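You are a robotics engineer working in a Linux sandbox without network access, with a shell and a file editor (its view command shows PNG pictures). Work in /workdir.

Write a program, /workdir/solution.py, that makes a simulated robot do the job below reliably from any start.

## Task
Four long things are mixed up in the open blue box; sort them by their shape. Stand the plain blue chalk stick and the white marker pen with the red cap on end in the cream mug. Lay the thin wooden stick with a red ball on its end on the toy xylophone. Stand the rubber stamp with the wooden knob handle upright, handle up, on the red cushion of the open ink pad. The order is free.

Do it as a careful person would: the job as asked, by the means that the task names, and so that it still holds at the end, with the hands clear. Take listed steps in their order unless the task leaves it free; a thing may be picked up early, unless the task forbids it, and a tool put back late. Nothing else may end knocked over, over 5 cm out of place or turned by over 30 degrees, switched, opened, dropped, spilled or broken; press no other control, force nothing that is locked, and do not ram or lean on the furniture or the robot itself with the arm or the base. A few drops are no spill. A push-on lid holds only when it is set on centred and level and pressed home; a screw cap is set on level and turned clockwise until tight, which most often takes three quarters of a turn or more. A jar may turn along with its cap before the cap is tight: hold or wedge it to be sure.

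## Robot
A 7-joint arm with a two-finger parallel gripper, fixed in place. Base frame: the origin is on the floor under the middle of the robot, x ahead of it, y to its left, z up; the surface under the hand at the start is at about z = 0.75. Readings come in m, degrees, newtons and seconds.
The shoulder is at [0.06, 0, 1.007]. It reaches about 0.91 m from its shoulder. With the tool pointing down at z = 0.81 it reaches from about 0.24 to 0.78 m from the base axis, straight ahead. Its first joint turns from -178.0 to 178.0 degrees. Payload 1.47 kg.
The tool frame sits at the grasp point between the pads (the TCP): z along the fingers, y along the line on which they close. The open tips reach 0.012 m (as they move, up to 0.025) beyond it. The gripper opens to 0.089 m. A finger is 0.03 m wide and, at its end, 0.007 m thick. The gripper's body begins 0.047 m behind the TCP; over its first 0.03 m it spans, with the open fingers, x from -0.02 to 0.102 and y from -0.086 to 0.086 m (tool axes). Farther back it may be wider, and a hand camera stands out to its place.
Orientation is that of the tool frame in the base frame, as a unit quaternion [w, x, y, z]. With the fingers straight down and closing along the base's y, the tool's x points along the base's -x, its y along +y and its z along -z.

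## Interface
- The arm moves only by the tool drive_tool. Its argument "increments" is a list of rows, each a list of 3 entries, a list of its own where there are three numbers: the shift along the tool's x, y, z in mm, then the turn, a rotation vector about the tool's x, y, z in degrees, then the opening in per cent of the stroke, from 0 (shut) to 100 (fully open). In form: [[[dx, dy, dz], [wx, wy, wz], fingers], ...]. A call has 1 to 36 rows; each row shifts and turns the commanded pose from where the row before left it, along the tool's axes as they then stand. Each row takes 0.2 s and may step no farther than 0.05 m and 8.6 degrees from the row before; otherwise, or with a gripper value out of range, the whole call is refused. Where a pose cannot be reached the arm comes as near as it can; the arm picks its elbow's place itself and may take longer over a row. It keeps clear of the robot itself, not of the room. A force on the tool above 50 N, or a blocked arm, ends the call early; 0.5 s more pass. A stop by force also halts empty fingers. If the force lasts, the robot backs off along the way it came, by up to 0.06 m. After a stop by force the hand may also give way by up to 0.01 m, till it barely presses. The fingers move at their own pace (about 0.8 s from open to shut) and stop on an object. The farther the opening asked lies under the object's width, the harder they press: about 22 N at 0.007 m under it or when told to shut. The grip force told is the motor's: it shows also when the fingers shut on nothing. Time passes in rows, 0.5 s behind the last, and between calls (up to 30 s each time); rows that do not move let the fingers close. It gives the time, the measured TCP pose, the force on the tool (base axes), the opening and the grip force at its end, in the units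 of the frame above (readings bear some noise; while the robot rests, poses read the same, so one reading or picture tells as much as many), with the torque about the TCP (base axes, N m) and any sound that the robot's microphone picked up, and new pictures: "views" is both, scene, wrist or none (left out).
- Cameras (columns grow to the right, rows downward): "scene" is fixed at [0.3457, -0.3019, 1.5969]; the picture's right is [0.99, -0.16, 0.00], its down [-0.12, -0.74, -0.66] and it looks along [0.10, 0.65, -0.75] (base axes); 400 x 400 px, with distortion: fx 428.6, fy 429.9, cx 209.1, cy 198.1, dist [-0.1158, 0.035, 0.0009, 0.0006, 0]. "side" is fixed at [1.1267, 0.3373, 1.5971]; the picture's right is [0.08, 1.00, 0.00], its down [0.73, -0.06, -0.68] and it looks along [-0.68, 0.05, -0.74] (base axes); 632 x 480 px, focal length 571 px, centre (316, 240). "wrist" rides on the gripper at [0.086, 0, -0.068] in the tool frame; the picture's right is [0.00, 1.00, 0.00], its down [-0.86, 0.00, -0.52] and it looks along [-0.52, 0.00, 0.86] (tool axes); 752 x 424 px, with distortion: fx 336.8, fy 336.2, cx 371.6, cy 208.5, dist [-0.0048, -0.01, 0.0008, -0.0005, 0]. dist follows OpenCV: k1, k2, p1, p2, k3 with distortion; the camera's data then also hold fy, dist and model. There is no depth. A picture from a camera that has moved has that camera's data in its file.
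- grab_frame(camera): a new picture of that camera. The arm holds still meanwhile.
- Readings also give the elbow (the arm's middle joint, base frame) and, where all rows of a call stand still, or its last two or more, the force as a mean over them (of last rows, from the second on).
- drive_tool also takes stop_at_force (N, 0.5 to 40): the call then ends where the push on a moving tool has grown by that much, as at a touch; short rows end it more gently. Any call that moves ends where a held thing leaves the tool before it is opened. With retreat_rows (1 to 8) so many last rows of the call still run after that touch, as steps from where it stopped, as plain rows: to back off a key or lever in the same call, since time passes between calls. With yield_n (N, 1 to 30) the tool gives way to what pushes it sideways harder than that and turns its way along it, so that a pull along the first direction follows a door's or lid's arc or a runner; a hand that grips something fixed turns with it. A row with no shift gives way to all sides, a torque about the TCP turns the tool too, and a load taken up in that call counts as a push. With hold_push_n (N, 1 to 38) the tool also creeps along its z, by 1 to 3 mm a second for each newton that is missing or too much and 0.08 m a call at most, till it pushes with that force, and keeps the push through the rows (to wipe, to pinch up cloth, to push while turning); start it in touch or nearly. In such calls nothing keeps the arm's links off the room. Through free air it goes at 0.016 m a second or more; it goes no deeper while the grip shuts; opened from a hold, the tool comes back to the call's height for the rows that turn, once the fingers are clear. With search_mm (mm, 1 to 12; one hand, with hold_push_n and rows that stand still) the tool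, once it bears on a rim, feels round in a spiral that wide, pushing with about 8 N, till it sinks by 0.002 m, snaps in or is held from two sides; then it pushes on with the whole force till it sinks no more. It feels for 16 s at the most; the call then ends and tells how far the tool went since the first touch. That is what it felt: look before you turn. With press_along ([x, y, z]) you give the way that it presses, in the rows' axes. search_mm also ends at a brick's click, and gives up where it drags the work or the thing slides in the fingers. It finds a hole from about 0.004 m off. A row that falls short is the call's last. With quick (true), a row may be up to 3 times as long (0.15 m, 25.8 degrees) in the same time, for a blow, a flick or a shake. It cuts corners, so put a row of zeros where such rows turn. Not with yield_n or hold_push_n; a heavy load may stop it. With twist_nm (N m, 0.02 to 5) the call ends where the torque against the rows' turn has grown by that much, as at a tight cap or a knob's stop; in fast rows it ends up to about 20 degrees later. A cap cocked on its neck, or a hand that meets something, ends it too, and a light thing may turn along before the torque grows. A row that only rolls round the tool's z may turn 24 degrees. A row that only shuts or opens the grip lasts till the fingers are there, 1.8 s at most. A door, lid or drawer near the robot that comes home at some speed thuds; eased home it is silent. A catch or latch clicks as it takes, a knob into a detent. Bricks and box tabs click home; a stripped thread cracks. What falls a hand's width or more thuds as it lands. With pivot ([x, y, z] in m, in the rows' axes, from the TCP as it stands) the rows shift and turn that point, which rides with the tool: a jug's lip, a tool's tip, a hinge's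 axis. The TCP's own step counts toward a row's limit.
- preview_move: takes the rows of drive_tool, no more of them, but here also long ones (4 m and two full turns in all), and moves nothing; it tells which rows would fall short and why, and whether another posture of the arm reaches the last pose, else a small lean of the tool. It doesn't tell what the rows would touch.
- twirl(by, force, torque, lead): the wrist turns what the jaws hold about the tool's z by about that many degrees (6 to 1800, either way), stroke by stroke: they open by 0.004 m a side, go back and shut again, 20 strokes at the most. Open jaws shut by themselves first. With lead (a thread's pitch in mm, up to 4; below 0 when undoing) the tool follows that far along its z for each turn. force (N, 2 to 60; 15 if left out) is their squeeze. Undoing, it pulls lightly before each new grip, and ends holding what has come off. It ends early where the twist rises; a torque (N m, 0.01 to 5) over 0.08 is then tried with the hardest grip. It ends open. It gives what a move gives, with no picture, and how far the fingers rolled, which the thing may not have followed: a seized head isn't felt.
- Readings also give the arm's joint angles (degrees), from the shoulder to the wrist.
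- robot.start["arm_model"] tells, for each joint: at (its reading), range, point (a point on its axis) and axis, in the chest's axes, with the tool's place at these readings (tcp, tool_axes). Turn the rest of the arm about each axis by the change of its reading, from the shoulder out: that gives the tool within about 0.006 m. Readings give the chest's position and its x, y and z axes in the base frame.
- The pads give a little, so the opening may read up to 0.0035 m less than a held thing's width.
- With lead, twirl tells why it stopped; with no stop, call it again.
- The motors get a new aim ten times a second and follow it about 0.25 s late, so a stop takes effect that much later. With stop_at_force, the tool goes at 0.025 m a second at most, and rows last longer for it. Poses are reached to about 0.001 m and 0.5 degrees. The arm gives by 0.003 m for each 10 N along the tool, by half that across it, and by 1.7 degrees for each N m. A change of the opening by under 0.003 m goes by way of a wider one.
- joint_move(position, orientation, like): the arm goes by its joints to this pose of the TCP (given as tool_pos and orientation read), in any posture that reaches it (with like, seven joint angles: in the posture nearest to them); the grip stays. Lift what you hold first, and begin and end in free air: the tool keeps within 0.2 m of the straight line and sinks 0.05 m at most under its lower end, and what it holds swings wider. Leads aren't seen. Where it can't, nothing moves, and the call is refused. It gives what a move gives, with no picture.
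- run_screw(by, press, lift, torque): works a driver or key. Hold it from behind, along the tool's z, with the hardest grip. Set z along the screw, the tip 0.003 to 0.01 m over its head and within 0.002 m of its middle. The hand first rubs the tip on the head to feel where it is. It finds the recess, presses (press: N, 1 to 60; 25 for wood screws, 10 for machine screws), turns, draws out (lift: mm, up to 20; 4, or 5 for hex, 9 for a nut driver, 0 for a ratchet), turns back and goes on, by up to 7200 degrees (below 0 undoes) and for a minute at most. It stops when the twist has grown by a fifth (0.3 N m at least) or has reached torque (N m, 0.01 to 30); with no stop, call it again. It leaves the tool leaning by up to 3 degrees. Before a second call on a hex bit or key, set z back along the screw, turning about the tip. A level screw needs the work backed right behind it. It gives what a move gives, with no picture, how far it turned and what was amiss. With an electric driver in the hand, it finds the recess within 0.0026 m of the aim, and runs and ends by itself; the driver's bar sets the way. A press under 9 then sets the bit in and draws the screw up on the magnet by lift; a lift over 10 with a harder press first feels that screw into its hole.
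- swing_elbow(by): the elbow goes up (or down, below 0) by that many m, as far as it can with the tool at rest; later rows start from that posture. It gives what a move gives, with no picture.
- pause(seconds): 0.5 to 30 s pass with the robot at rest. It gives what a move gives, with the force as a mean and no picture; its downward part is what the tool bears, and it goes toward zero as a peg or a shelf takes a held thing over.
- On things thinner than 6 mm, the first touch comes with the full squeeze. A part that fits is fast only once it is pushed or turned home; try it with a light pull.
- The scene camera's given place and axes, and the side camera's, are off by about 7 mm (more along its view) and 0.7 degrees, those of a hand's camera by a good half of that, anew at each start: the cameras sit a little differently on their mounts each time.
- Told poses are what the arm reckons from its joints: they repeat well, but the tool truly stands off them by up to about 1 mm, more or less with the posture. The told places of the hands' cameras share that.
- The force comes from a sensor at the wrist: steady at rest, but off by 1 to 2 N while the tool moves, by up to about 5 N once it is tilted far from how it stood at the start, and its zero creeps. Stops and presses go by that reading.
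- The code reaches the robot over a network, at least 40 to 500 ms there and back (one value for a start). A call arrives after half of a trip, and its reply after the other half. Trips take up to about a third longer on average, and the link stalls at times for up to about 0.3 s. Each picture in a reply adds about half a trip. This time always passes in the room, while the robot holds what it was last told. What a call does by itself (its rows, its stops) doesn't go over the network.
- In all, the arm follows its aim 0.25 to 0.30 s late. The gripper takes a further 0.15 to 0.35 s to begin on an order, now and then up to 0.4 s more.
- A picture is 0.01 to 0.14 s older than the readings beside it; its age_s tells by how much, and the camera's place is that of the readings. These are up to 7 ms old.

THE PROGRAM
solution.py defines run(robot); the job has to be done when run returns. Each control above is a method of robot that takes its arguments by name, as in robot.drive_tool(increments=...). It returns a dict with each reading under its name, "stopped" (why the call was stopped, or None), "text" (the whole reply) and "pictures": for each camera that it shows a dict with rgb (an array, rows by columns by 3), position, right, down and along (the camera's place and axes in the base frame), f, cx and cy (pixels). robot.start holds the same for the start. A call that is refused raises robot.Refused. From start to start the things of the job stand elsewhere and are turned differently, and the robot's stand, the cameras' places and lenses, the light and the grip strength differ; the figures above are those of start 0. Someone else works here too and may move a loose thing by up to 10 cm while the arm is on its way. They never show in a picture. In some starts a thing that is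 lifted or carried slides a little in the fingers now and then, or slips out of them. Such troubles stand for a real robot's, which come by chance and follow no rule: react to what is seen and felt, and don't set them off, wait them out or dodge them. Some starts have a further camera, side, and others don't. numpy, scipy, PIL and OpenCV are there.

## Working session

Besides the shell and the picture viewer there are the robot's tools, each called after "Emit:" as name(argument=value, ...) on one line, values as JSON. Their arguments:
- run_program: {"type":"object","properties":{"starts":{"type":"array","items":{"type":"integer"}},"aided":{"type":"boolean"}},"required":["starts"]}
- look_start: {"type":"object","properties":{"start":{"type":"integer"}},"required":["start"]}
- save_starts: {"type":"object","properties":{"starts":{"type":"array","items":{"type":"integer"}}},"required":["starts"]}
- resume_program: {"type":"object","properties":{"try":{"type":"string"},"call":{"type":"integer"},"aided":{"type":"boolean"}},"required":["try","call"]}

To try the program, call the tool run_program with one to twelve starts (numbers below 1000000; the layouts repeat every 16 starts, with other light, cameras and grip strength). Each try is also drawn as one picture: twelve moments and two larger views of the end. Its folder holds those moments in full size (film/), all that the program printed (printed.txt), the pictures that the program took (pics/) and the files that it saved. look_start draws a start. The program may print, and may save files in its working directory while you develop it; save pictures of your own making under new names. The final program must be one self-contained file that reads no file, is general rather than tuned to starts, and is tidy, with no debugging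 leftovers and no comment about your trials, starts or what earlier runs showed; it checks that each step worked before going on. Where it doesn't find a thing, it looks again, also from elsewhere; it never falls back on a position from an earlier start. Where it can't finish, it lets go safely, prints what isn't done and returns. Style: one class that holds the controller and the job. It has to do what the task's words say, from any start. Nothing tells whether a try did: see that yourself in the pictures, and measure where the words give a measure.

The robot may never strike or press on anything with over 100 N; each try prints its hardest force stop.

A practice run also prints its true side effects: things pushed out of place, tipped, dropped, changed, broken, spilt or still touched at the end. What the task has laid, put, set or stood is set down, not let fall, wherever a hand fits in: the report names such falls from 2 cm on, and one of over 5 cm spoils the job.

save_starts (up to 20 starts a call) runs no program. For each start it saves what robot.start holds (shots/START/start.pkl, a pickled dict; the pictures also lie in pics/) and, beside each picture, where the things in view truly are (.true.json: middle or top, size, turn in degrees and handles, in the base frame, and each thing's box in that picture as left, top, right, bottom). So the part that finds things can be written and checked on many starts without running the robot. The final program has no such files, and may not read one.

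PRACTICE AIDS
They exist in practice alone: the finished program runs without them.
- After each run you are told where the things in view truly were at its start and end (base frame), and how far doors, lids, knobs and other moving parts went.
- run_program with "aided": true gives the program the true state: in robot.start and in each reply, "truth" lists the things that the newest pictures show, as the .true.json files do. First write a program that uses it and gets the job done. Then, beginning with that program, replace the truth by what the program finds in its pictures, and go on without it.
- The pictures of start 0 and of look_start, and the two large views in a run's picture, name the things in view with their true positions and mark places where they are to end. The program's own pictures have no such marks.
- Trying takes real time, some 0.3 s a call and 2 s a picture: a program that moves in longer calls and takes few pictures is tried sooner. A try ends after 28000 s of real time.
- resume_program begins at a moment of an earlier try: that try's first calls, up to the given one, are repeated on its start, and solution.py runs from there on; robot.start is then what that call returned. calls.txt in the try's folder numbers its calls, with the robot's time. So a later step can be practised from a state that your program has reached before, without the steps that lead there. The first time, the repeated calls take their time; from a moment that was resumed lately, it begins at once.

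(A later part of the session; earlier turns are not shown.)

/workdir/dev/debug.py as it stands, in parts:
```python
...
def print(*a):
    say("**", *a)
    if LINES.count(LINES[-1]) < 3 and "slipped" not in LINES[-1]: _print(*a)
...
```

Emit:
run_program(starts=[100,101,102,103,104,105,106,107,108,109,110,111], aided=false)

```text
start 100: the program ran to its end; ended at 796 s after 334 calls; force stops 0; side effects: none; picture: runs/025_start100/film.png
truly, at the start (base frame, m): chalk stick middle [0.535, 0.225, 0.802], turned -90.0 degrees; mug top [0.354, -0.068, 0.757], turned 176.0 degrees; rubber stamp middle [0.47, 0.215, 0.793], turned -90.0 degrees; ink pad top [0.349, 0.677, 0.764], turned 77.0 degrees; marker pen middle [0.5, 0.3, 0.763], turned 0.0 degrees; xylophone mallet middle [0.5, 0.372, 0.765], turned -32.0 degrees; toy xylophone middle [0.671, 0.234, 0.771], turned 170.0 degrees; mug middle [0.336, -0.067, 0.797], turned 176.0 degrees; nail polish bottle cap middle [0.631, -0.217, 0.795], turned -90.0 degrees; song book middle [0.661, 0.02, 0.756], turned -102.0 degrees; rice cake bag middle [0.436, -0.289, 0.764], turned -167.0 degrees; nail polish bottle cap middle [0.625, -0.247, 0.795], turned -90.0 degrees; nail polish bottle cap middle [0.601, -0.268, 0.795], turned -90.0 degrees; nail polish bottle cap middle [0.577, -0.289, 0.795], turned -90.0 degrees; gift box middle [0.5, 0.3, 0.798], turned -90.0 degrees; nail polish bottle cap middle [0.673, -0.205, 0.795], turned -90.0 degrees
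truly, at the end (base frame, m): chalk stick middle [0.359, -0.065, 0.805], turned -143.0 degrees; mug top [0.354, -0.068, 0.757], turned 176.0 degrees; rubber stamp middle [0.349, 0.677, 0.803], turned 76.0 degrees; ink pad top [0.349, 0.677, 0.764], turned 77.0 degrees; marker pen middle [0.336, -0.081, 0.824], turned -108.0 degrees; xylophone mallet middle [0.672, 0.24, 0.801], turned 78.0 degrees; toy xylophone middle [0.671, 0.234, 0.771], turned 170.0 degrees; mug middle [0.336, -0.067, 0.797], turned 176.0 degrees; rice cake bag middle [0.436, -0.289, 0.764], turned -167.0 degrees; rice cake bag middle [0.502, -0.34, 0.791], turned 179.0 degrees; nail polish bottle cap middle [0.577, -0.289, 0.795], turned -90.0 degrees; rice cake bag middle [0.38, -0.439, 0.783], turned -134.0 degrees; nail polish bottle cap middle [0.601, -0.268, 0.795], turned -90.0 degrees; bath crayon pack middle [0.332, -0.453, 0.759], turned -155.0 degrees; nail polish bottle middle [0.577, -0.289, 0.786], turned -90.0 degrees; nail polish bottle cap middle [0.631, -0.217, 0.795], turned -90.0 degrees
truly, parts that move: rear wheels turns from 0 (shut) to 360 (open) degrees: -0 at the start, -0 to -0 on the way, -0 at the end; front wheels turns from 0 (shut) to 360 (open) degrees: -0 at the start, -0 to -0 on the way, -0 at the end
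setback: the marker has moved
all four things are in their places

start 101: the program ran to its end; ended at 436 s after 206 calls; force stops 0; side effects: none; picture: runs/025_start101/film.png
truly, at the start (base frame, m): chalk stick middle [0.485, 0.175, 0.802], turned -90.0 degrees; mug top [0.389, -0.079, 0.757], turned -104.0 degrees; rubber stamp middle [0.42, 0.165, 0.793], turned -90.0 degrees; ink pad top [0.365, 0.662, 0.764], turned -166.0 degrees; marker pen middle [0.45, 0.25, 0.763], turned 0.0 degrees; xylophone mallet middle [0.45, 0.322, 0.765], turned -32.0 degrees; toy xylophone middle [0.708, 0.191, 0.771], turned 87.0 degrees; ink pad middle [0.373, 0.627, 0.758], turned -166.0 degrees; gift box middle [0.45, 0.25, 0.798], turned -90.0 degrees
truly, at the end (base frame, m): chalk stick middle [0.392, -0.073, 0.805], turned -117.0 degrees; mug top [0.389, -0.079, 0.757], turned -104.0 degrees; rubber stamp middle [0.363, 0.661, 0.803], turned 12.0 degrees; ink pad top [0.365, 0.662, 0.764], turned -166.0 degrees; marker pen middle [0.379, -0.095, 0.824], turned -127.0 degrees; xylophone mallet middle [0.714, 0.191, 0.801], turned -5.0 degrees; toy xylophone middle [0.708, 0.191, 0.771], turned 87.0 degrees; mug middle [0.385, -0.096, 0.797], turned -104.0 degrees; rice cake bag middle [0.386, -0.339, 0.764], turned -167.0 degrees; nail polish bottle cap middle [0.527, -0.339, 0.795], turned -90.0 degrees; nail polish bottle cap middle [0.551, -0.318, 0.795], turned -90.0 degrees; nail polish bottle cap middle [0.581, -0.267, 0.795], turned -90.0 degrees; rice cake bag middle [0.452, -0.39, 0.791], turned 179.0 degrees; nail polish bottle cap middle [0.575, -0.297, 0.795], turned -90.0 degrees; nail polish bottle middle [0.527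, -0.339, 0.786], turned -90.0 degrees; nail polish bottle middle [0.551, -0.318, 0.786], turned -90.0 degrees
truly, parts that move: rear wheels turns from 0 (shut) to 360 (open) degrees: -0 at the start, -0 to -0 on the way, -0 at the end; front wheels turns from 0 (shut) to 360 (open) degrees: -0 at the start, -0 to -0 on the way, -0 at the end
all four things are in their places

start 102: the program ran to its end; ended at 467 s after 225 calls; force stops 0; side effects: none; picture: runs/025_start102/film.png
truly, at the start (base frame, m): chalk stick middle [0.485, -0.475, 0.802], turned -90.0 degrees; mug top [0.345, -0.607, 0.757], turned -75.0 degrees; rubber stamp middle [0.42, -0.485, 0.793], turned -90.0 degrees; ink pad top [0.375, 0.127, 0.764], turned -144.0 degrees; marker pen middle [0.45, -0.4, 0.763], turned 0.0 degrees; xylophone mallet middle [0.45, -0.328, 0.765], turned -32.0 degrees; toy xylophone middle [0.701, -0.372, 0.771], turned 175.0 degrees; mug middle [0.35, -0.624, 0.797], turned -75.0 degrees; gift box middle [0.45, -0.4, 0.798], turned -90.0 degrees
truly, at the end (base frame, m): chalk stick middle [0.339, -0.607, 0.805], turned 175.0 degrees; mug top [0.344, -0.607, 0.757], turned -76.0 degrees; rubber stamp middle [0.374, 0.127, 0.803], turned -144.0 degrees; ink pad top [0.375, 0.127, 0.764], turned -144.0 degrees; marker pen middle [0.367, -0.605, 0.824], turned -126.0 degrees; xylophone mallet middle [0.703, -0.364, 0.801], turned -95.0 degrees; toy xylophone middle [0.701, -0.372, 0.771], turned 175.0 degrees; mug middle [0.349, -0.624, 0.797], turned -76.0 degrees; gift box middle [0.45, -0.4, 0.798], turned -90.0 degrees; song book middle [0.611, -0.68, 0.756], turned -102.0 degrees
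truly, parts that move: rear wheels turns from 0 (shut) to 360 (open) degrees: -0 at the start, -0 to -0 on the way, -0 at the end; front wheels turns from 0 (shut) to 360 (open) degrees: -0 at the start, -0 to -0 on the way, -0 at the end; kitchen scale tare button slides from 0 (shut) to 2 (open) mm: -0 at the start, -0 to -0 on the way, -0 at the end
setback: the way planned for the marker no longer fits
all four things are in their places

start 103: the program ran to its end; ended at 449 s after 207 calls; force stops 0; side effects: none; picture: runs/025_start103/film.png
truly, at the start (base frame, m): chalk stick middle [0.535, 0.225, 0.802], turned -90.0 degrees; mug top [0.296, -0.047, 0.757], turned -37.0 degrees; rubber stamp middle [0.47, 0.215, 0.793], turned -90.0 degrees; ink pad top [0.332, 0.387, 0.764], turned 10.0 degrees; marker pen middle [0.5, 0.3, 0.763], turned 0.0 degrees; xylophone mallet middle [0.5, 0.372, 0.765], turned -32.0 degrees; toy xylophone middle [0.734, 0.332, 0.771], turned 174.0 degrees; mug middle [0.31, -0.058, 0.797], turned -37.0 degrees; song book middle [0.661, 0.02, 0.756], turned -102.0 degrees; gift box middle [0.5, 0.3, 0.798], turned -90.0 degrees; nail polish bottle cap middle [0.631, -0.217, 0.795], turned -90.0 degrees; rice cake bag middle [0.436, -0.289, 0.764], turned -167.0 degrees; nail polish bottle cap middle [0.625, -0.247, 0.795], turned -90.0 degrees; nail polish bottle cap middle [0.601, -0.268, 0.795], turned -90.0 degrees; nail polish bottle cap middle [0.577, -0.289, 0.795], turned -90.0 degrees; nail polish bottle cap middle [0.673, -0.205, 0.795], turned -90.0 degrees
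truly, at the end (base frame, m): chalk stick middle [0.293, -0.041, 0.805], turned -94.0 degrees; rubber stamp middle [0.332, 0.387, 0.803], turned 8.0 degrees; ink pad top [0.332, 0.387, 0.764], turned 10.0 degrees; marker pen middle [0.298, -0.067, 0.824], turned 160.0 degrees; xylophone mallet middle [0.727, 0.338, 0.8], turned 82.0 degrees; toy xylophone middle [0.734, 0.332, 0.771], turned 174.0 degrees; mug middle [0.31, -0.058, 0.797], turned -37.0 degrees; rice cake bag middle [0.436, -0.289, 0.764], turned -167.0 degrees; rice cake bag middle [0.38, -0.439, 0.783], turned -134.0 degrees; rice cake bag middle [0.502, -0.34, 0.791], turned 179.0 degrees; bath crayon pack middle [0.332, -0.453, 0.759], turned -155.0 degrees; nail polish bottle cap middle [0.577, -0.289, 0.795], turned -90.0 degrees; nail polish bottle cap middle [0.601, -0.268, 0.795], turned -90.0 degrees; nail polish bottle middle [0.577, -0.289, 0.786], turned -90.0 degrees; bath duck middle [0.271, -0.526, 0.771], turned -167.0 degrees; nail polish bottle cap middle [0.625, -0.247, 0.795], turned -90.0 degrees
truly, parts that move: rear wheels turns from 0 (shut) to 360 (open) degrees: -0 at the start, -0 to -0 on the way, -0 at the end; front wheels turns from 0 (shut) to 360 (open) degrees: -0 at the start, -0 to -0 on the way, -0 at the end
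all four things are in their places

start 104: the program ran to its end; ended at 506 s after 207 calls; force stops 0; side effects: none; picture: runs/025_start104/film.png
truly, at the start (base frame, m): chalk stick middle [0.485, 0.225, 0.802], turned -90.0 degrees; rubber stamp middle [0.42, 0.215, 0.793], turned -90.0 degrees; ink pad top [0.375, 0.609, 0.764], turned -112.0 degrees; marker pen middle [0.45, 0.3, 0.763], turned 0.0 degrees; xylophone mallet middle [0.45, 0.372, 0.765], turned -32.0 degrees; toy xylophone middle [0.641, 0.319, 0.771], turned 0.0 degrees; mug middle [0.238, 0.102, 0.797], turned 73.0 degrees
truly, at the end (base frame, m): chalk stick middle [0.239, 0.082, 0.805], turned -56.0 degrees; rubber stamp middle [0.375, 0.61, 0.803], turned -113.0 degrees; ink pad top [0.375, 0.609, 0.764], turned -112.0 degrees; marker pen middle [0.224, 0.101, 0.824], turned -104.0 degrees; xylophone mallet middle [0.641, 0.312, 0.802], turned 88.0 degrees; toy xylophone middle [0.641, 0.319, 0.771], turned 0.0 degrees; mug middle [0.238, 0.102, 0.797], turned 73.0 degrees; rice cake bag middle [0.386, -0.289, 0.764], turned -167.0 degrees; gift box middle [0.45, 0.3, 0.798], turned -90.0 degrees; song book middle [0.611, 0.02, 0.756], turned -102.0 degrees; nail polish bottle cap middle [0.581, -0.217, 0.795], turned -90.0 degrees; nail polish bottle cap middle [0.551, -0.268, 0.795], turned -90.0 degrees; nail polish bottle cap middle [0.527, -0.289, 0.795], turned -90.0 degrees; nail polish bottle cap middle [0.575, -0.247, 0.795], turned -90.0 degrees; nail polish bottle middle [0.581, -0.217, 0.786], turned -90.0 degrees; rice cake bag middle [0.452, -0.34, 0.791], turned 179.0 degrees
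truly, parts that move: rear wheels turns from 0 (shut) to 360 (open) degrees: -0 at the start, -0 to -0 on the way, -0 at the end; front wheels turns from 0 (shut) to 360 (open) degrees: -0 at the start, -0 to -0 on the way, -0 at the end
all four things are in their places

start 105: the program ran to its end; ended at 468 s after 201 calls; force stops 0; side effects: none; picture: runs/025_start105/film.png
truly, at the start (base frame, m): chalk stick middle [0.535, 0.225, 0.802], turned -90.0 degrees; mug top [0.404, 0.056, 0.757], turned -83.0 degrees; rubber stamp middle [0.47, 0.215, 0.793], turned -90.0 degrees; ink pad top [0.415, 0.627, 0.764], turned -108.0 degrees; marker pen middle [0.5, 0.3, 0.763], turned 0.0 degrees; xylophone mallet middle [0.5, 0.372, 0.765], turned -32.0 degrees; toy xylophone middle [0.748, 0.261, 0.771], turned -111.0 degrees; gift box middle [0.5, 0.3, 0.798], turned -90.0 degrees; mug middle [0.406, 0.038, 0.797], turned -83.0 degrees
truly, at the end (base frame, m): chalk stick middle [0.405, 0.064, 0.805], turned -89.0 degrees; mug top [0.404, 0.058, 0.757], turned -82.0 degrees; rubber stamp middle [0.415, 0.628, 0.803], turned 71.0 degrees; ink pad top [0.415, 0.627, 0.764], turned -108.0 degrees; marker pen middle [0.402, 0.038, 0.824], turned 129.0 degrees; xylophone mallet middle [0.74, 0.263, 0.802], turned 158.0 degrees; toy xylophone middle [0.748, 0.261, 0.771], turned -111.0 degrees; mug middle [0.407, 0.041, 0.797], turned -82.0 degrees; rice cake bag middle [0.436, -0.289, 0.764], turned -167.0 degrees; nail polish bottle cap middle [0.631, -0.217, 0.795], turned -90.0 degrees; nail polish bottle cap middle [0.601, -0.268, 0.795], turned -90.0 degrees; nail polish bottle cap middle [0.577, -0.289, 0.795], turned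 -90.0 degrees; nail polish bottle cap middle [0.625, -0.247, 0.795], turned -90.0 degrees; nail polish bottle middle [0.631, -0.217, 0.786], turned -90.0 degrees; song book middle [0.661, 0.02, 0.756], turned -102.0 degrees; nail polish bottle cap middle [0.673, -0.205, 0.795], turned -90.0 degrees
truly, parts that move: rear wheels turns from 0 (shut) to 360 (open) degrees: -0 at the start, -0 to -0 on the way, -0 at the end; front wheels turns from 0 (shut) to 360 (open) degrees: -0 at the start, -0 to -0 on the way, -0 at the end
all four things are in their places

start 106: the program ran to its end; ended at 455 s after 207 calls; force stops 0; side effects: none; picture: runs/025_start106/film.png
truly, at the start (base frame, m): chalk stick middle [0.485, 0.225, 0.802], turned -90.0 degrees; mug top [0.291, 0.088, 0.757], turned 165.0 degrees; rubber stamp middle [0.42, 0.215, 0.793], turned -90.0 degrees; ink pad top [0.397, 0.734, 0.764], turned 41.0 degrees; marker pen middle [0.45, 0.3, 0.763], turned 0.0 degrees; xylophone mallet middle [0.45, 0.372, 0.765], turned -32.0 degrees; toy xylophone middle [0.697, 0.229, 0.771], turned 127.0 degrees; mug middle [0.274, 0.093, 0.797], turned 165.0 degrees; gift box middle [0.45, 0.3, 0.798], turned -90.0 degrees
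truly, at the end (base frame, m): chalk stick middle [0.287, 0.095, 0.805], turned -77.0 degrees; rubber stamp middle [0.397, 0.733, 0.803], turned -132.0 degrees; ink pad top [0.397, 0.734, 0.764], turned 41.0 degrees; marker pen middle [0.291, 0.07, 0.824], turned 141.0 degrees; xylophone mallet middle [0.701, 0.232, 0.802], turned -143.0 degrees; toy xylophone middle [0.697, 0.229, 0.771], turned 127.0 degrees; mug middle [0.273, 0.094, 0.797], turned 165.0 degrees; rice cake bag middle [0.386, -0.289, 0.764], turned -167.0 degrees; nail polish bottle cap middle [0.581, -0.217, 0.795], turned -90.0 degrees; nail polish bottle cap middle [0.527, -0.289, 0.795], turned -90.0 degrees; nail polish bottle cap middle [0.551, -0.268, 0.795], turned -90.0 degrees; nail polish bottle cap middle [0.575, -0.247, 0.795], turned -90.0 degrees; song book middle [0.611, 0.02, 0.756], turned -102.0 degrees; rice cake bag middle [0.452, -0.34, 0.791], turned 179.0 degrees; nail polish bottle middle [0.581, -0.217, 0.786], turned -90.0 degrees; nail polish bottle middle [0.527, -0.289, 0.786], turned -90.0 degrees
truly, parts that move: rear wheels turns from 0 (shut) to 360 (open) degrees: -0 at the start, -0 to -0 on the way, -0 at the end; front wheels turns from 0 (shut) to 360 (open) degrees: -0 at the start, -0 to -0 on the way, -0 at the end; kitchen scale tare button slides from 0 (shut) to 2 (open) mm: -0 at the start, -0 to -0 on the way, -0 at the end
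all four things are in their places

start 107: the program ran to its end; ended at 745 s after 324 calls; force stops 0; side effects: none; picture: runs/025_start107/film.png
truly, at the start (base frame, m): chalk stick middle [0.535, 0.225, 0.802], turned -90.0 degrees; mug top [0.317, -0.084, 0.757], turned -28.0 degrees; rubber stamp middle [0.47, 0.215, 0.793], turned -90.0 degrees; ink pad top [0.278, 0.734, 0.764], turned -91.0 degrees; marker pen middle [0.5, 0.3, 0.763], turned 0.0 degrees; xylophone mallet middle [0.5, 0.372, 0.765], turned -32.0 degrees; toy xylophone middle [0.735, 0.276, 0.771], turned -161.0 degrees; gift box middle [0.5, 0.3, 0.798], turned -90.0 degrees
truly, at the end (base frame, m): chalk stick middle [0.32, -0.079, 0.805], turned -120.0 degrees; rubber stamp middle [0.283, 0.731, 0.803], turned 88.0 degrees; ink pad top [0.278, 0.734, 0.764], turned -91.0 degrees; marker pen middle [0.309, -0.102, 0.824], turned 66.0 degrees; xylophone mallet middle [0.735, 0.285, 0.801], turned -72.0 degrees; toy xylophone middle [0.735, 0.276, 0.771], turned -161.0 degrees; mug middle [0.333, -0.092, 0.797], turned -28.0 degrees; rice cake bag middle [0.436, -0.289, 0.764], turned -167.0 degrees; rice cake bag middle [0.502, -0.34, 0.791], turned 179.0 degrees; rice cake bag middle [0.38, -0.439, 0.783], turned -134.0 degrees; bath crayon pack middle [0.332, -0.453, 0.759], turned -155.0 degrees; nail polish bottle cap middle [0.577, -0.289, 0.795], turned -90.0 degrees; nail polish bottle cap middle [0.601, -0.268, 0.795], turned -90.0 degrees; nail polish bottle middle [0.577, -0.289, 0.786], turned -90.0 degrees; nail polish bottle cap middle [0.625, -0.247, 0.795], turned -90.0 degrees; nail polish bottle cap middle [0.631, -0.217, 0.795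], turned -90.0 degrees
truly, parts that move: rear wheels turns from 0 (shut) to 360 (open) degrees: -0 at the start, -0 to -0 on the way, -0 at the end; front wheels turns from 0 (shut) to 360 (open) degrees: -0 at the start, -0 to -0 on the way, -0 at the end
setback: the marker has moved
setback: the marker has slipped out
setback: the way planned for the marker no longer fits
all four things are in their places

start 108: the program ran to its end; ended at 723 s after 306 calls; force stops 0; side effects: none; picture: runs/025_start108/film.png
truly, at the start (base frame, m): chalk stick middle [0.485, 0.225, 0.802], turned -90.0 degrees; mug top [0.329, 0.083, 0.757], turned -158.0 degrees; rubber stamp middle [0.42, 0.215, 0.793], turned -90.0 degrees; ink pad top [0.272, 0.532, 0.764], turned -105.0 degrees; marker pen middle [0.45, 0.3, 0.763], turned 0.0 degrees; xylophone mallet middle [0.45, 0.372, 0.765], turned -32.0 degrees; toy xylophone middle [0.719, 0.264, 0.771], turned -92.0 degrees; gift box middle [0.45, 0.3, 0.798], turned -90.0 degrees; mug middle [0.312, 0.076, 0.797], turned -158.0 degrees; song book middle [0.611, 0.02, 0.756], turned -102.0 degrees; ink pad middle [0.307, 0.522, 0.758], turned -105.0 degrees
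truly, at the end (base frame, m): chalk stick middle [0.329, 0.081, 0.805], turned -69.0 degrees; rubber stamp middle [0.27, 0.53, 0.803], turned -106.0 degrees; ink pad top [0.272, 0.532, 0.764], turned -105.0 degrees; marker pen middle [0.32, 0.097, 0.825], turned 1.0 degrees; xylophone mallet middle [0.71, 0.265, 0.802], turned 178.0 degrees; toy xylophone middle [0.719, 0.264, 0.771], turned -92.0 degrees; mug middle [0.312, 0.076, 0.797], turned -158.0 degrees; song book middle [0.611, 0.02, 0.756], turned -102.0 degrees; gift box middle [0.45, 0.3, 0.798], turned -90.0 degrees; rice cake bag middle [0.386, -0.289, 0.764], turned -167.0 degrees; nail polish bottle cap middle [0.581, -0.217, 0.795], turned -90.0 degrees; nail polish bottle cap middle [0.575, -0.247, 0.795], turned -90.0 degrees; nail polish bottle cap middle [0.551, -0.268, 0.795], turned -90.0 degrees; nail polish bottle cap middle [0.527, -0.289, 0.795], turned -90.0 degrees; nail polish bottle middle [0.581, -0.217, 0.786], turned -90.0 degrees; nail polish bottle cap middle [0.623, -0.205, 0.795], turned -90.0 degrees
truly, parts that move: rear wheels turns from 0 (shut) to 360 (open) degrees: -0 at the start, -0 to -0 on the way, -0 at the end; front wheels turns from 0 (shut) to 360 (open) degrees: -0 at the start, -0 to -0 on the way, -0 at the end
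setback: the marker has moved
setback: the way planned for the marker no longer fits
setback: the marker has slipped out
setback: a move has ended early: stopped in row 9: the force on the tool changed by as much as was asked; the commanded pose now lies on the row's line, as far along as the tool got
setback: a move has ended early: stopped in row 9: the force on the tool changed by as much as was asked; the commanded pose now lies on the row's line, as far along as the tool got
setback: the marker has not come to rest where it should
all four things are in their places

start 109: the program ran to its end; ended at 495 s after 232 calls; force stops 0; side effects: none; picture: runs/025_start109/film.png
truly, at the start (base frame, m): chalk stick middle [0.485, 0.175, 0.802], turned -90.0 degrees; mug top [0.333, -0.018, 0.757], turned -16.0 degrees; rubber stamp middle [0.42, 0.165, 0.793], turned -90.0 degrees; ink pad top [0.291, 0.584, 0.764], turned -45.0 degrees; marker pen middle [0.45, 0.25, 0.763], turned 0.0 degrees; xylophone mallet middle [0.45, 0.322, 0.765], turned -32.0 degrees; toy xylophone middle [0.702, 0.295, 0.771], turned 146.0 degrees; mug middle [0.35, -0.023, 0.797], turned -16.0 degrees; gift box middle [0.45, 0.25, 0.798], turned -90.0 degrees; song book middle [0.611, -0.03, 0.756], turned -102.0 degrees
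truly, at the end (base frame, m): chalk stick middle [0.334, -0.012, 0.805], turned -120.0 degrees; mug top [0.333, -0.018, 0.757], turned -16.0 degrees; rubber stamp middle [0.291, 0.584, 0.803], turned -46.0 degrees; ink pad top [0.291, 0.584, 0.764], turned -45.0 degrees; marker pen middle [0.332, -0.039, 0.824], turned 115.0 degrees; xylophone mallet middle [0.705, 0.297, 0.801], turned -121.0 degrees; toy xylophone middle [0.702, 0.295, 0.771], turned 146.0 degrees; mug middle [0.35, -0.023, 0.797], turned -16.0 degrees; rice cake bag middle [0.386, -0.339, 0.764], turned -167.0 degrees; nail polish bottle cap middle [0.527, -0.339, 0.795], turned -90.0 degrees; rice cake bag middle [0.452, -0.39, 0.791], turned 179.0 degrees; nail polish bottle cap middle [0.551, -0.318, 0.795], turned -90.0 degrees; nail polish bottle cap middle [0.581, -0.267, 0.795], turned -90.0 degrees; nail polish bottle cap middle [0.575, -0.297, 0.795], turned -90.0 degrees; nail polish bottle middle [0.527, -0.339, 0.786], turned -90.0 degrees; nail polish bottle middle [0.551, -0.318, 0.786], turned -90.0 degrees
truly, parts that move: rear wheels turns from 0 (shut) to 360 (open) degrees: -0 at the start, -0 to -0 on the way, -0 at the end; front wheels turns from 0 (shut) to 360 (open) degrees: -0 at the start, -0 to -0 on the way, -0 at the end
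setback: the mallet has slipped out
all four things are in their places

start 110: the program ran to its end; ended at 663 s after 297 calls; force stops 0; side effects: none; picture: runs/025_start110/film.png
truly, at the start (base frame, m): chalk stick middle [0.485, 0.275, 0.802], turned -90.0 degrees; mug top [0.387, 0.102, 0.757], turned -78.0 degrees; rubber stamp middle [0.42, 0.265, 0.793], turned -90.0 degrees; ink pad top [0.326, 0.802, 0.764], turned 70.0 degrees; marker pen middle [0.45, 0.35, 0.763], turned 0.0 degrees; xylophone mallet middle [0.45, 0.422, 0.765], turned -32.0 degrees; toy xylophone middle [0.7, 0.31, 0.771], turned 152.0 degrees; mug middle [0.391, 0.084, 0.797], turned -78.0 degrees; nail polish bottle cap middle [0.581, -0.167, 0.795], turned -90.0 degrees; nail polish bottle cap middle [0.575, -0.197, 0.795], turned -90.0 degrees; nail polish bottle cap middle [0.551, -0.218, 0.795], turned -90.0 degrees; nail polish bottle cap middle [0.527, -0.239, 0.795], turned -90.0 degrees; nail polish bottle cap middle [0.623, -0.155, 0.795], turned -90.0 degrees; nail polish bottle cap middle [0.608, -0.182, 0.795], turned -90.0 degrees; nail polish bottle middle [0.581, -0.167, 0.786], turned -90.0 degrees; nail polish bottle middle [0.575, -0.197, 0.786], turned -90.0 degrees
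truly, at the end (base frame, m): chalk stick middle [0.389, 0.098, 0.805], turned -63.0 degrees; rubber stamp middle [0.322, 0.802, 0.803], turned 83.0 degrees; ink pad top [0.326, 0.802, 0.764], turned 70.0 degrees; marker pen middle [0.372, 0.122, 0.824], turned -144.0 degrees; xylophone mallet middle [0.702, 0.316, 0.802], turned -118.0 degrees; toy xylophone middle [0.7, 0.31, 0.771], turned 152.0 degrees; mug middle [0.391, 0.084, 0.797], turned -78.0 degrees; song book middle [0.611, 0.07, 0.756], turned -102.0 degrees; nail polish bottle cap middle [0.581, -0.167, 0.795], turned -90.0 degrees; nail polish bottle cap middle [0.575, -0.197, 0.795], turned -90.0 degrees; nail polish bottle cap middle [0.551, -0.218, 0.795], turned -90.0 degrees; nail polish bottle cap middle [0.623, -0.155, 0.795], turned -90.0 degrees; nail polish bottle middle [0.581, -0.167, 0.786], turned -90.0 degrees; nail polish bottle cap middle [0.527, -0.239, 0.795], turned -90.0 degrees; rice cake bag middle [0.386, -0.239, 0.764], turned -167.0 degrees; nail polish bottle cap middle [0.608, -0.182, 0.795], turned -90.0 degrees
truly, parts that move: rear wheels turns from 0 (shut) to 360 (open) degrees: -0 at the start, -0 to -0 on the way, -0 at the end; front wheels turns from 0 (shut) to 360 (open) degrees: -0 at the start, -0 to -0 on the way, -0 at the end; kitchen scale tare button slides from 0 (shut) to 2 (open) mm: -0 at the start, -0 to -0 on the way, -0 at the end
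setback: the mallet has slipped out
setback: the marker has moved
setback: the marker has slipped out
setback: the way planned for the marker no longer fits
setback: the way planned for the marker no longer fits
all four things are in their places

start 111: the program ran to its end; ended at 539 s after 227 calls; force stops 0; side effects: none; picture: runs/025_start111/film.png
truly, at the start (base frame, m): chalk stick middle [0.485, 0.225, 0.802], turned -90.0 degrees; mug top [0.252, 0.006, 0.757], turned 55.0 degrees; rubber stamp middle [0.42, 0.215, 0.793], turned -90.0 degrees; ink pad top [0.324, 0.665, 0.764], turned -41.0 degrees; marker pen middle [0.45, 0.3, 0.763], turned 0.0 degrees; xylophone mallet middle [0.45, 0.372, 0.765], turned -32.0 degrees; toy xylophone middle [0.703, 0.371, 0.771], turned -100.0 degrees; gift box middle [0.45, 0.3, 0.798], turned -90.0 degrees; mug middle [0.262, 0.021, 0.797], turned 55.0 degrees
truly, at the end (base frame, m): chalk stick middle [0.256, 0.011, 0.805], turned -96.0 degrees; mug top [0.252, 0.006, 0.757], turned 55.0 degrees; rubber stamp middle [0.324, 0.661, 0.803], turned 138.0 degrees; ink pad top [0.324, 0.665, 0.764], turned -41.0 degrees; marker pen middle [0.253, -0.013, 0.824], turned 127.0 degrees; xylophone mallet middle [0.695, 0.372, 0.802], turned 169.0 degrees; toy xylophone middle [0.703, 0.371, 0.771], turned -100.0 degrees; mug middle [0.262, 0.021, 0.797], turned 55.0 degrees; rice cake bag middle [0.386, -0.289, 0.764], turned -167.0 degrees; rice cake bag middle [0.452, -0.34, 0.791], turned 179.0 degrees; nail polish bottle cap middle [0.527, -0.289, 0.795], turned -90.0 degrees; nail polish bottle cap middle [0.551, -0.268, 0.795], turned -90.0 degrees; nail polish bottle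 cap middle [0.581, -0.217, 0.795], turned -90.0 degrees; rice cake bag middle [0.33, -0.439, 0.783], turned -134.0 degrees; nail polish bottle middle [0.527, -0.289, 0.786], turned -90.0 degrees; nail polish bottle cap middle [0.575, -0.247, 0.795], turned -90.0 degrees
truly, parts that move: rear wheels turns from 0 (shut) to 360 (open) degrees: -0 at the start, -0 to -0 on the way, -0 at the end; front wheels turns from 0 (shut) to 360 (open) degrees: -0 at the start, -0 to -0 on the way, -0 at the end
all four things are in their places
```

```bash
cd /workdir && cmp <(cat src/[0-9a-f]_*.py) solution.py && echo same; ls runs/025_start108 runs/025_start108/film; ls runs/025_start108/pics | wc -l; sed -n '215,310p' runs/025_start108/calls.txt | cut -c1-170
```

```text
same
runs/025_start108:
calls.txt
film
film.png
pics
printed.txt
solution.py

runs/025_start108/film:
00_0s.png
01_26s.png
02_71s.png
03_101s.png
04_126s.png
05_182s.png
06_228s.png
07_319s.png
08_401s.png
09_497s.png
10_685s.png
11_723s.png
232
215 495.8 s joint_move
216 496.8 s drive_tool
217 498.7 s joint_move
218 499.7 s drive_tool
219 501.9 s joint_move
220 502.9 s drive_tool
221 505.9 s joint_move
222 508.5 s joint_move
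223 510.2 s joint_move
224 512.0 s joint_move
225 513.0 s drive_tool
226 514.8 s joint_move
227 515.8 s drive_tool
228 520.6 s drive_tool
229 521.6 s drive_tool
230 525.2 s drive_tool
231 528.4 s drive_tool
232 529.4 s drive_tool
233 533.1 s drive_tool
234 537.9 s joint_move
235 545.9 s drive_tool
236 553.1 s drive_tool
237 555.1 s drive_tool
238 558.1 s drive_tool
239 560.5 s drive_tool
240 563.2 s joint_move
241 564.2 s drive_tool
242 566.2 s joint_move
243 567.2 s drive_tool
244 570.0 s joint_move
245 571.0 s drive_tool
246 573.4 s joint_move
247 574.5 s drive_tool
248 578.6 s joint_move
249 579.6 s drive_tool
250 585.5 s joint_move
251 586.5 s drive_tool
252 592.4 s drive_tool
253 596.0 s joint_move
254 597.0 s drive_tool
255 602.0 s drive_tool
256 603.0 s drive_tool
257 606.3 s drive_tool
258 608.4 s drive_tool
259 611.8 s drive_tool
260 612.8 s drive_tool
261 617.6 s joint_move
262 618.7 s drive_tool
263 620.3 s joint_move
264 621.3 s drive_tool
265 625.1 s joint_move
266 627.7 s joint_move
267 629.5 s joint_move
268 631.2 s joint_move
269 632.2 s drive_tool
270 634.5 s joint_move
271 636.3 s joint_move
272 638.7 s joint_move
273 641.2 s joint_move
274 642.9 s joint_move
275 644.6 s joint_move
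276 645.7 s drive_tool
277 650.5 s drive_tool
278 651.5 s drive_tool
279 655.1 s drive_tool
280 660.7 s drive_tool
281 661.7 s drive_tool
282 664.6 s drive_tool
283 666.6 s drive_tool
284 669.0 s drive_tool
285 670.6 s joint_move
286 671.7 s drive_tool
287 677.4 s joint_move
288 678.4 s drive_tool
289 685.1 s joint_move
290 686.1 s drive_tool
291 691.9 s joint_move
292 692.9 s drive_tool
293 696.3 s joint_move
294 698.3 s joint_move
295 699.3 s drive_tool
296 701.2 s joint_move
297 702.2 s drive_tool
298 705.3 s joint_move
299 706.3 s drive_tool
300 708.7 s joint_move
301 709.7 s drive_tool
302 712.8 s joint_move
303 715.1 s joint_move
304 716.1 s drive_tool
305 721.9 s joint_move
306 722.9 s drive_tool
```

View /workdir/runs/025_start108/film.png

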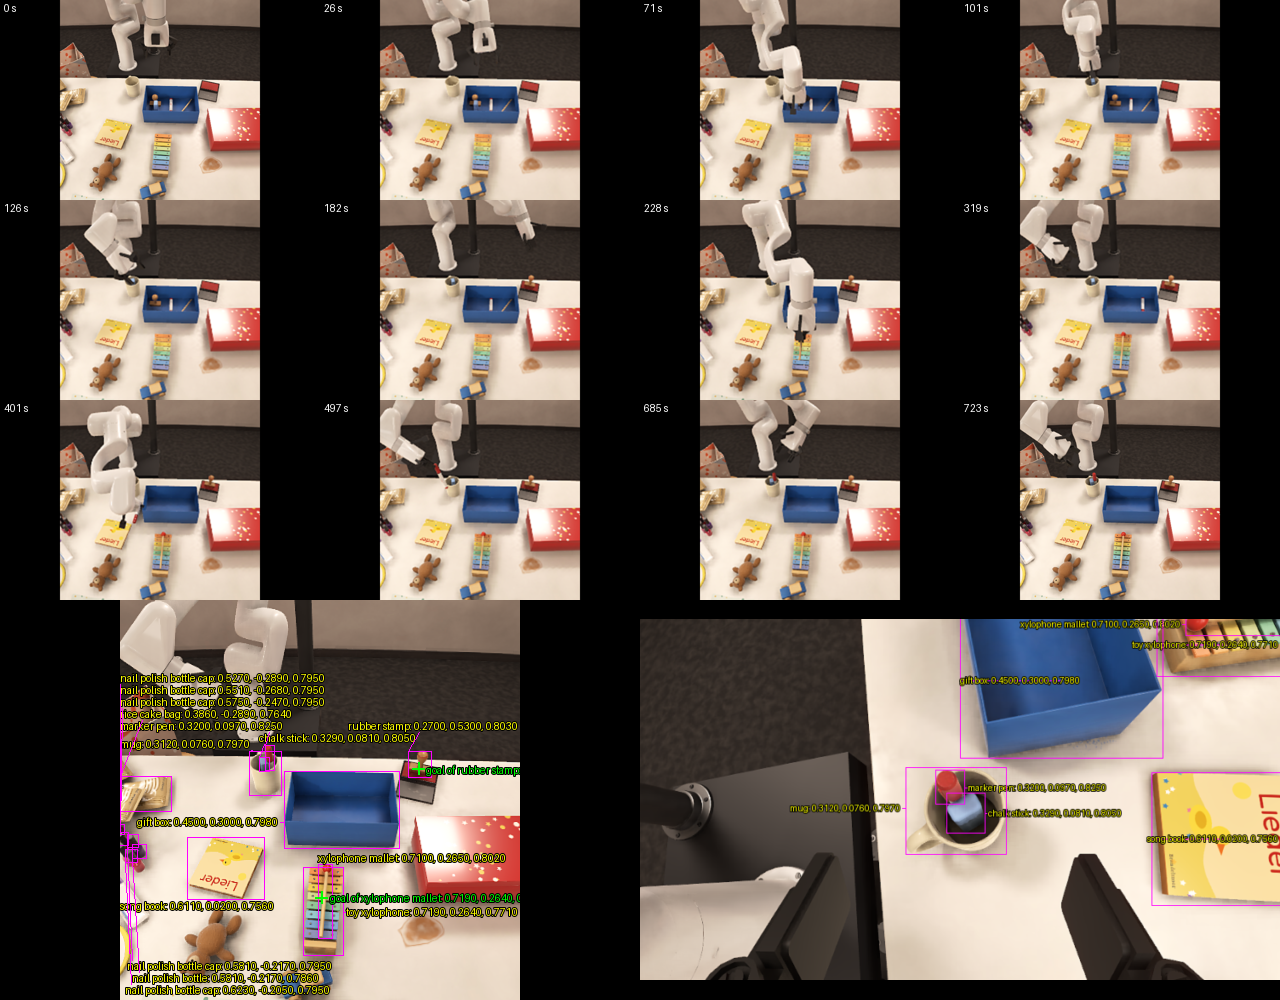

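```bash
cd /workdir && ls runs/025_start108/pics | grep png | sed -n '68,100p' | tr '\n' ' '; echo; sed -n '170,215p' runs/025_start108/calls.txt | cut -c1-40 | tr '\n' ';'; echo; cat runs/025_start108/pics/$(ls runs/025_start108/pics | grep json | sed -n 80p) | head -c 900
```

```text
200_wrist.png 202_wrist.png 204_wrist.png 208_wrist.png 210_wrist.png 214_wrist.png 217_wrist.png 219_wrist.png 224_wrist.png 226_wrist.png 231_wrist.png 236_wrist.png 238_wrist.png 240_wrist.png 246_wrist.png 248_wrist.png 252_wrist.png 257_wrist.png 260_wrist.png 262_wrist.png 267_wrist.png 269_wrist.png 271_wrist.png 275_wrist.png 285_wrist.png 287_wrist.png 289_wrist.png 291_wrist.png 293_wrist.png 296_wrist.png 299_wrist.png 301_wrist.png 305_wrist.png 
170 402.1 s drive_tool;171 407.1 s drive_tool;172 408.1 s drive_tool;173 411.3 s drive_tool;174 413.3 s drive_tool;175 416.7 s drive_tool;176 417.7 s drive_tool;177 423.6 s joint_move;178 424.6 s drive_tool;179 426.8 s joint_move;180 427.8 s drive_tool;181 430.8 s joint_move;182 433.4 s joint_move;183 435.1 s joint_move;184 436.9 s joint_move;185 437.9 s drive_tool;186 439.9 s joint_move;187 440.9 s drive_tool;188 444.5 s drive_tool;189 446.2 s drive_tool;190 448.1 s joint_move;191 449.1 s drive_tool;192 452.2 s joint_move;193 454.8 s joint_move;194 456.5 s joint_move;195 458.3 s joint_move;196 459.3 s drive_tool;197 461.4 s joint_move;198 462.4 s drive_tool;199 464.5 s joint_move;200 465.6 s drive_tool;201 468.6 s joint_move;202 471.1 s joint_move;203 472.9 s joint_move;204 474.7 s joint_move;205 475.7 s drive_tool;206 477.6 s joint_move;207 478.6 s drive_tool;208 482.1 s drive_tool;209 483.8 s drive_tool;210 485.7 s joint_move;211 486.7 s drive_tool;212 489.7 s joint_move;213 492.3 s joint_move;214 494.1 s joint_move;215 495.8 s joint_move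;
{"position": [0.3413, 0.045, 1.1181], "right": [0.9203, 0.3911, 0.0041], "down": [0.3712, -0.8703, -0.3236], "along": [-0.1231, 0.2993, -0.9461], "f": 336.8, "cx": 371.6, "cy": 208.5, "fy": 336.2, "dist": [-0.0048, -0.01, 0.0008, -0.0005, 0], "model": "radial", "age_s": 0.013}
```

```bash
cd /workdir && ls runs/025_start108/pics | grep png | sed 's/_wrist.png//' | tr '\n' ' ' | cut -c1-700; python3 - <<'P'
import cv2,glob,numpy as np,os
fs=sorted(glob.glob('/workdir/runs/025_start108/pics/*_wrist.png'))
calls=[l.split() for l in open('/workdir/runs/025_start108/calls.txt')]
print(len(fs))
sel=[f for f in fs if 184<=int(os.path.basename(f)[:3])<=240]
print([os.path.basename(f)[:3] for f in sel])
ims=[]
for f in sel[:24]:
    im=cv2.imread(f)[:,126:626]; im=cv2.resize(im,(330,280),interpolation=cv2.INTER_AREA); cv2.putText(im,os.path.basename(f)[:3],(5,20),0,.7,(0,255,0),2); ims.append(im)
while len(ims)%5: ims.append(0*ims[0])
cv2.imwrite('/workdir/dev/v.png',np.vstack([np.hstack(ims[i:i+5]) for i in range(0,len(ims),5)]))
P
```

```text
000_scene.png 000_side.png 000 002 005 007 010 012 015 017 020 023 026 028 031 034 038 040 046 048 051 055 062 065 068 070 073 076 079 082 087 089 092 096 102 104 106 109 111 113 117 119 124 128 130 134 139 141 144 146 148 151 155 157 161 164 166 168 170 173 176 178 183 185 190 193 197 200 202 204 208 210 214 217 219 224 226 231 236 238 240 246 248 252 257 260 262 267 269 271 275 285 287 289 291 293 296 299 301 305 308 310 315 322 325 328 333 335 338 340 343 345 347 349 352 355 
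114
['185', '190', '193', '197', '200', '202', '204', '208', '210', '214', '217', '219', '224', '226', '231', '236', '238', '240']
```

View /workdir/dev/v.png

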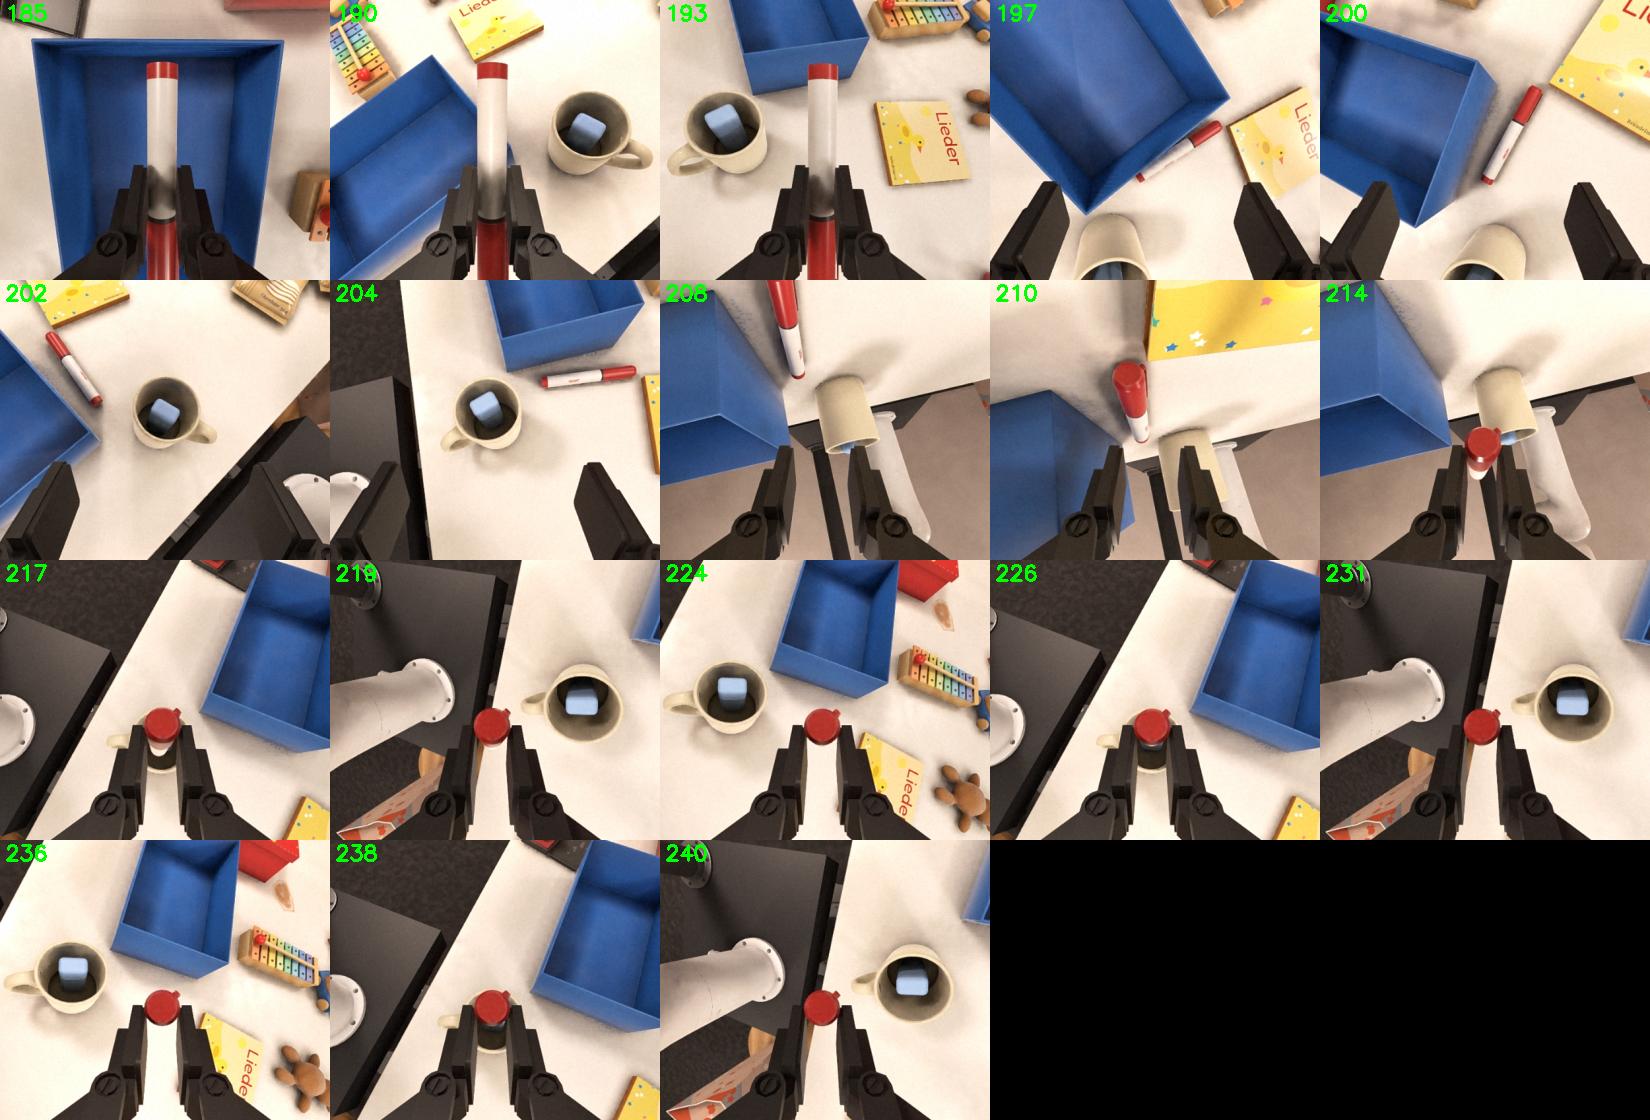

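```bash
cd /workdir && python3 - <<'P'
import cv2,glob,numpy as np,os
fs=sorted(glob.glob('/workdir/runs/025_start108/pics/*_wrist.png'))
sel=[f for f in fs if 246<=int(os.path.basename(f)[:3])<=335]
ims=[]
for f in sel[:25]:
    im=cv2.imread(f)[:,126:626]; im=cv2.resize(im,(300,254),interpolation=cv2.INTER_AREA); cv2.putText(im,os.path.basename(f)[:3],(5,20),0,.7,(0,255,0),2); ims.append(im)
while len(ims)%5: ims.append(0*ims[0])
cv2.imwrite('/workdir/dev/v.png',np.vstack([np.hstack(ims[i:i+5]) for i in range(0,len(ims),5)]))
P
```

```text
(no output)
```

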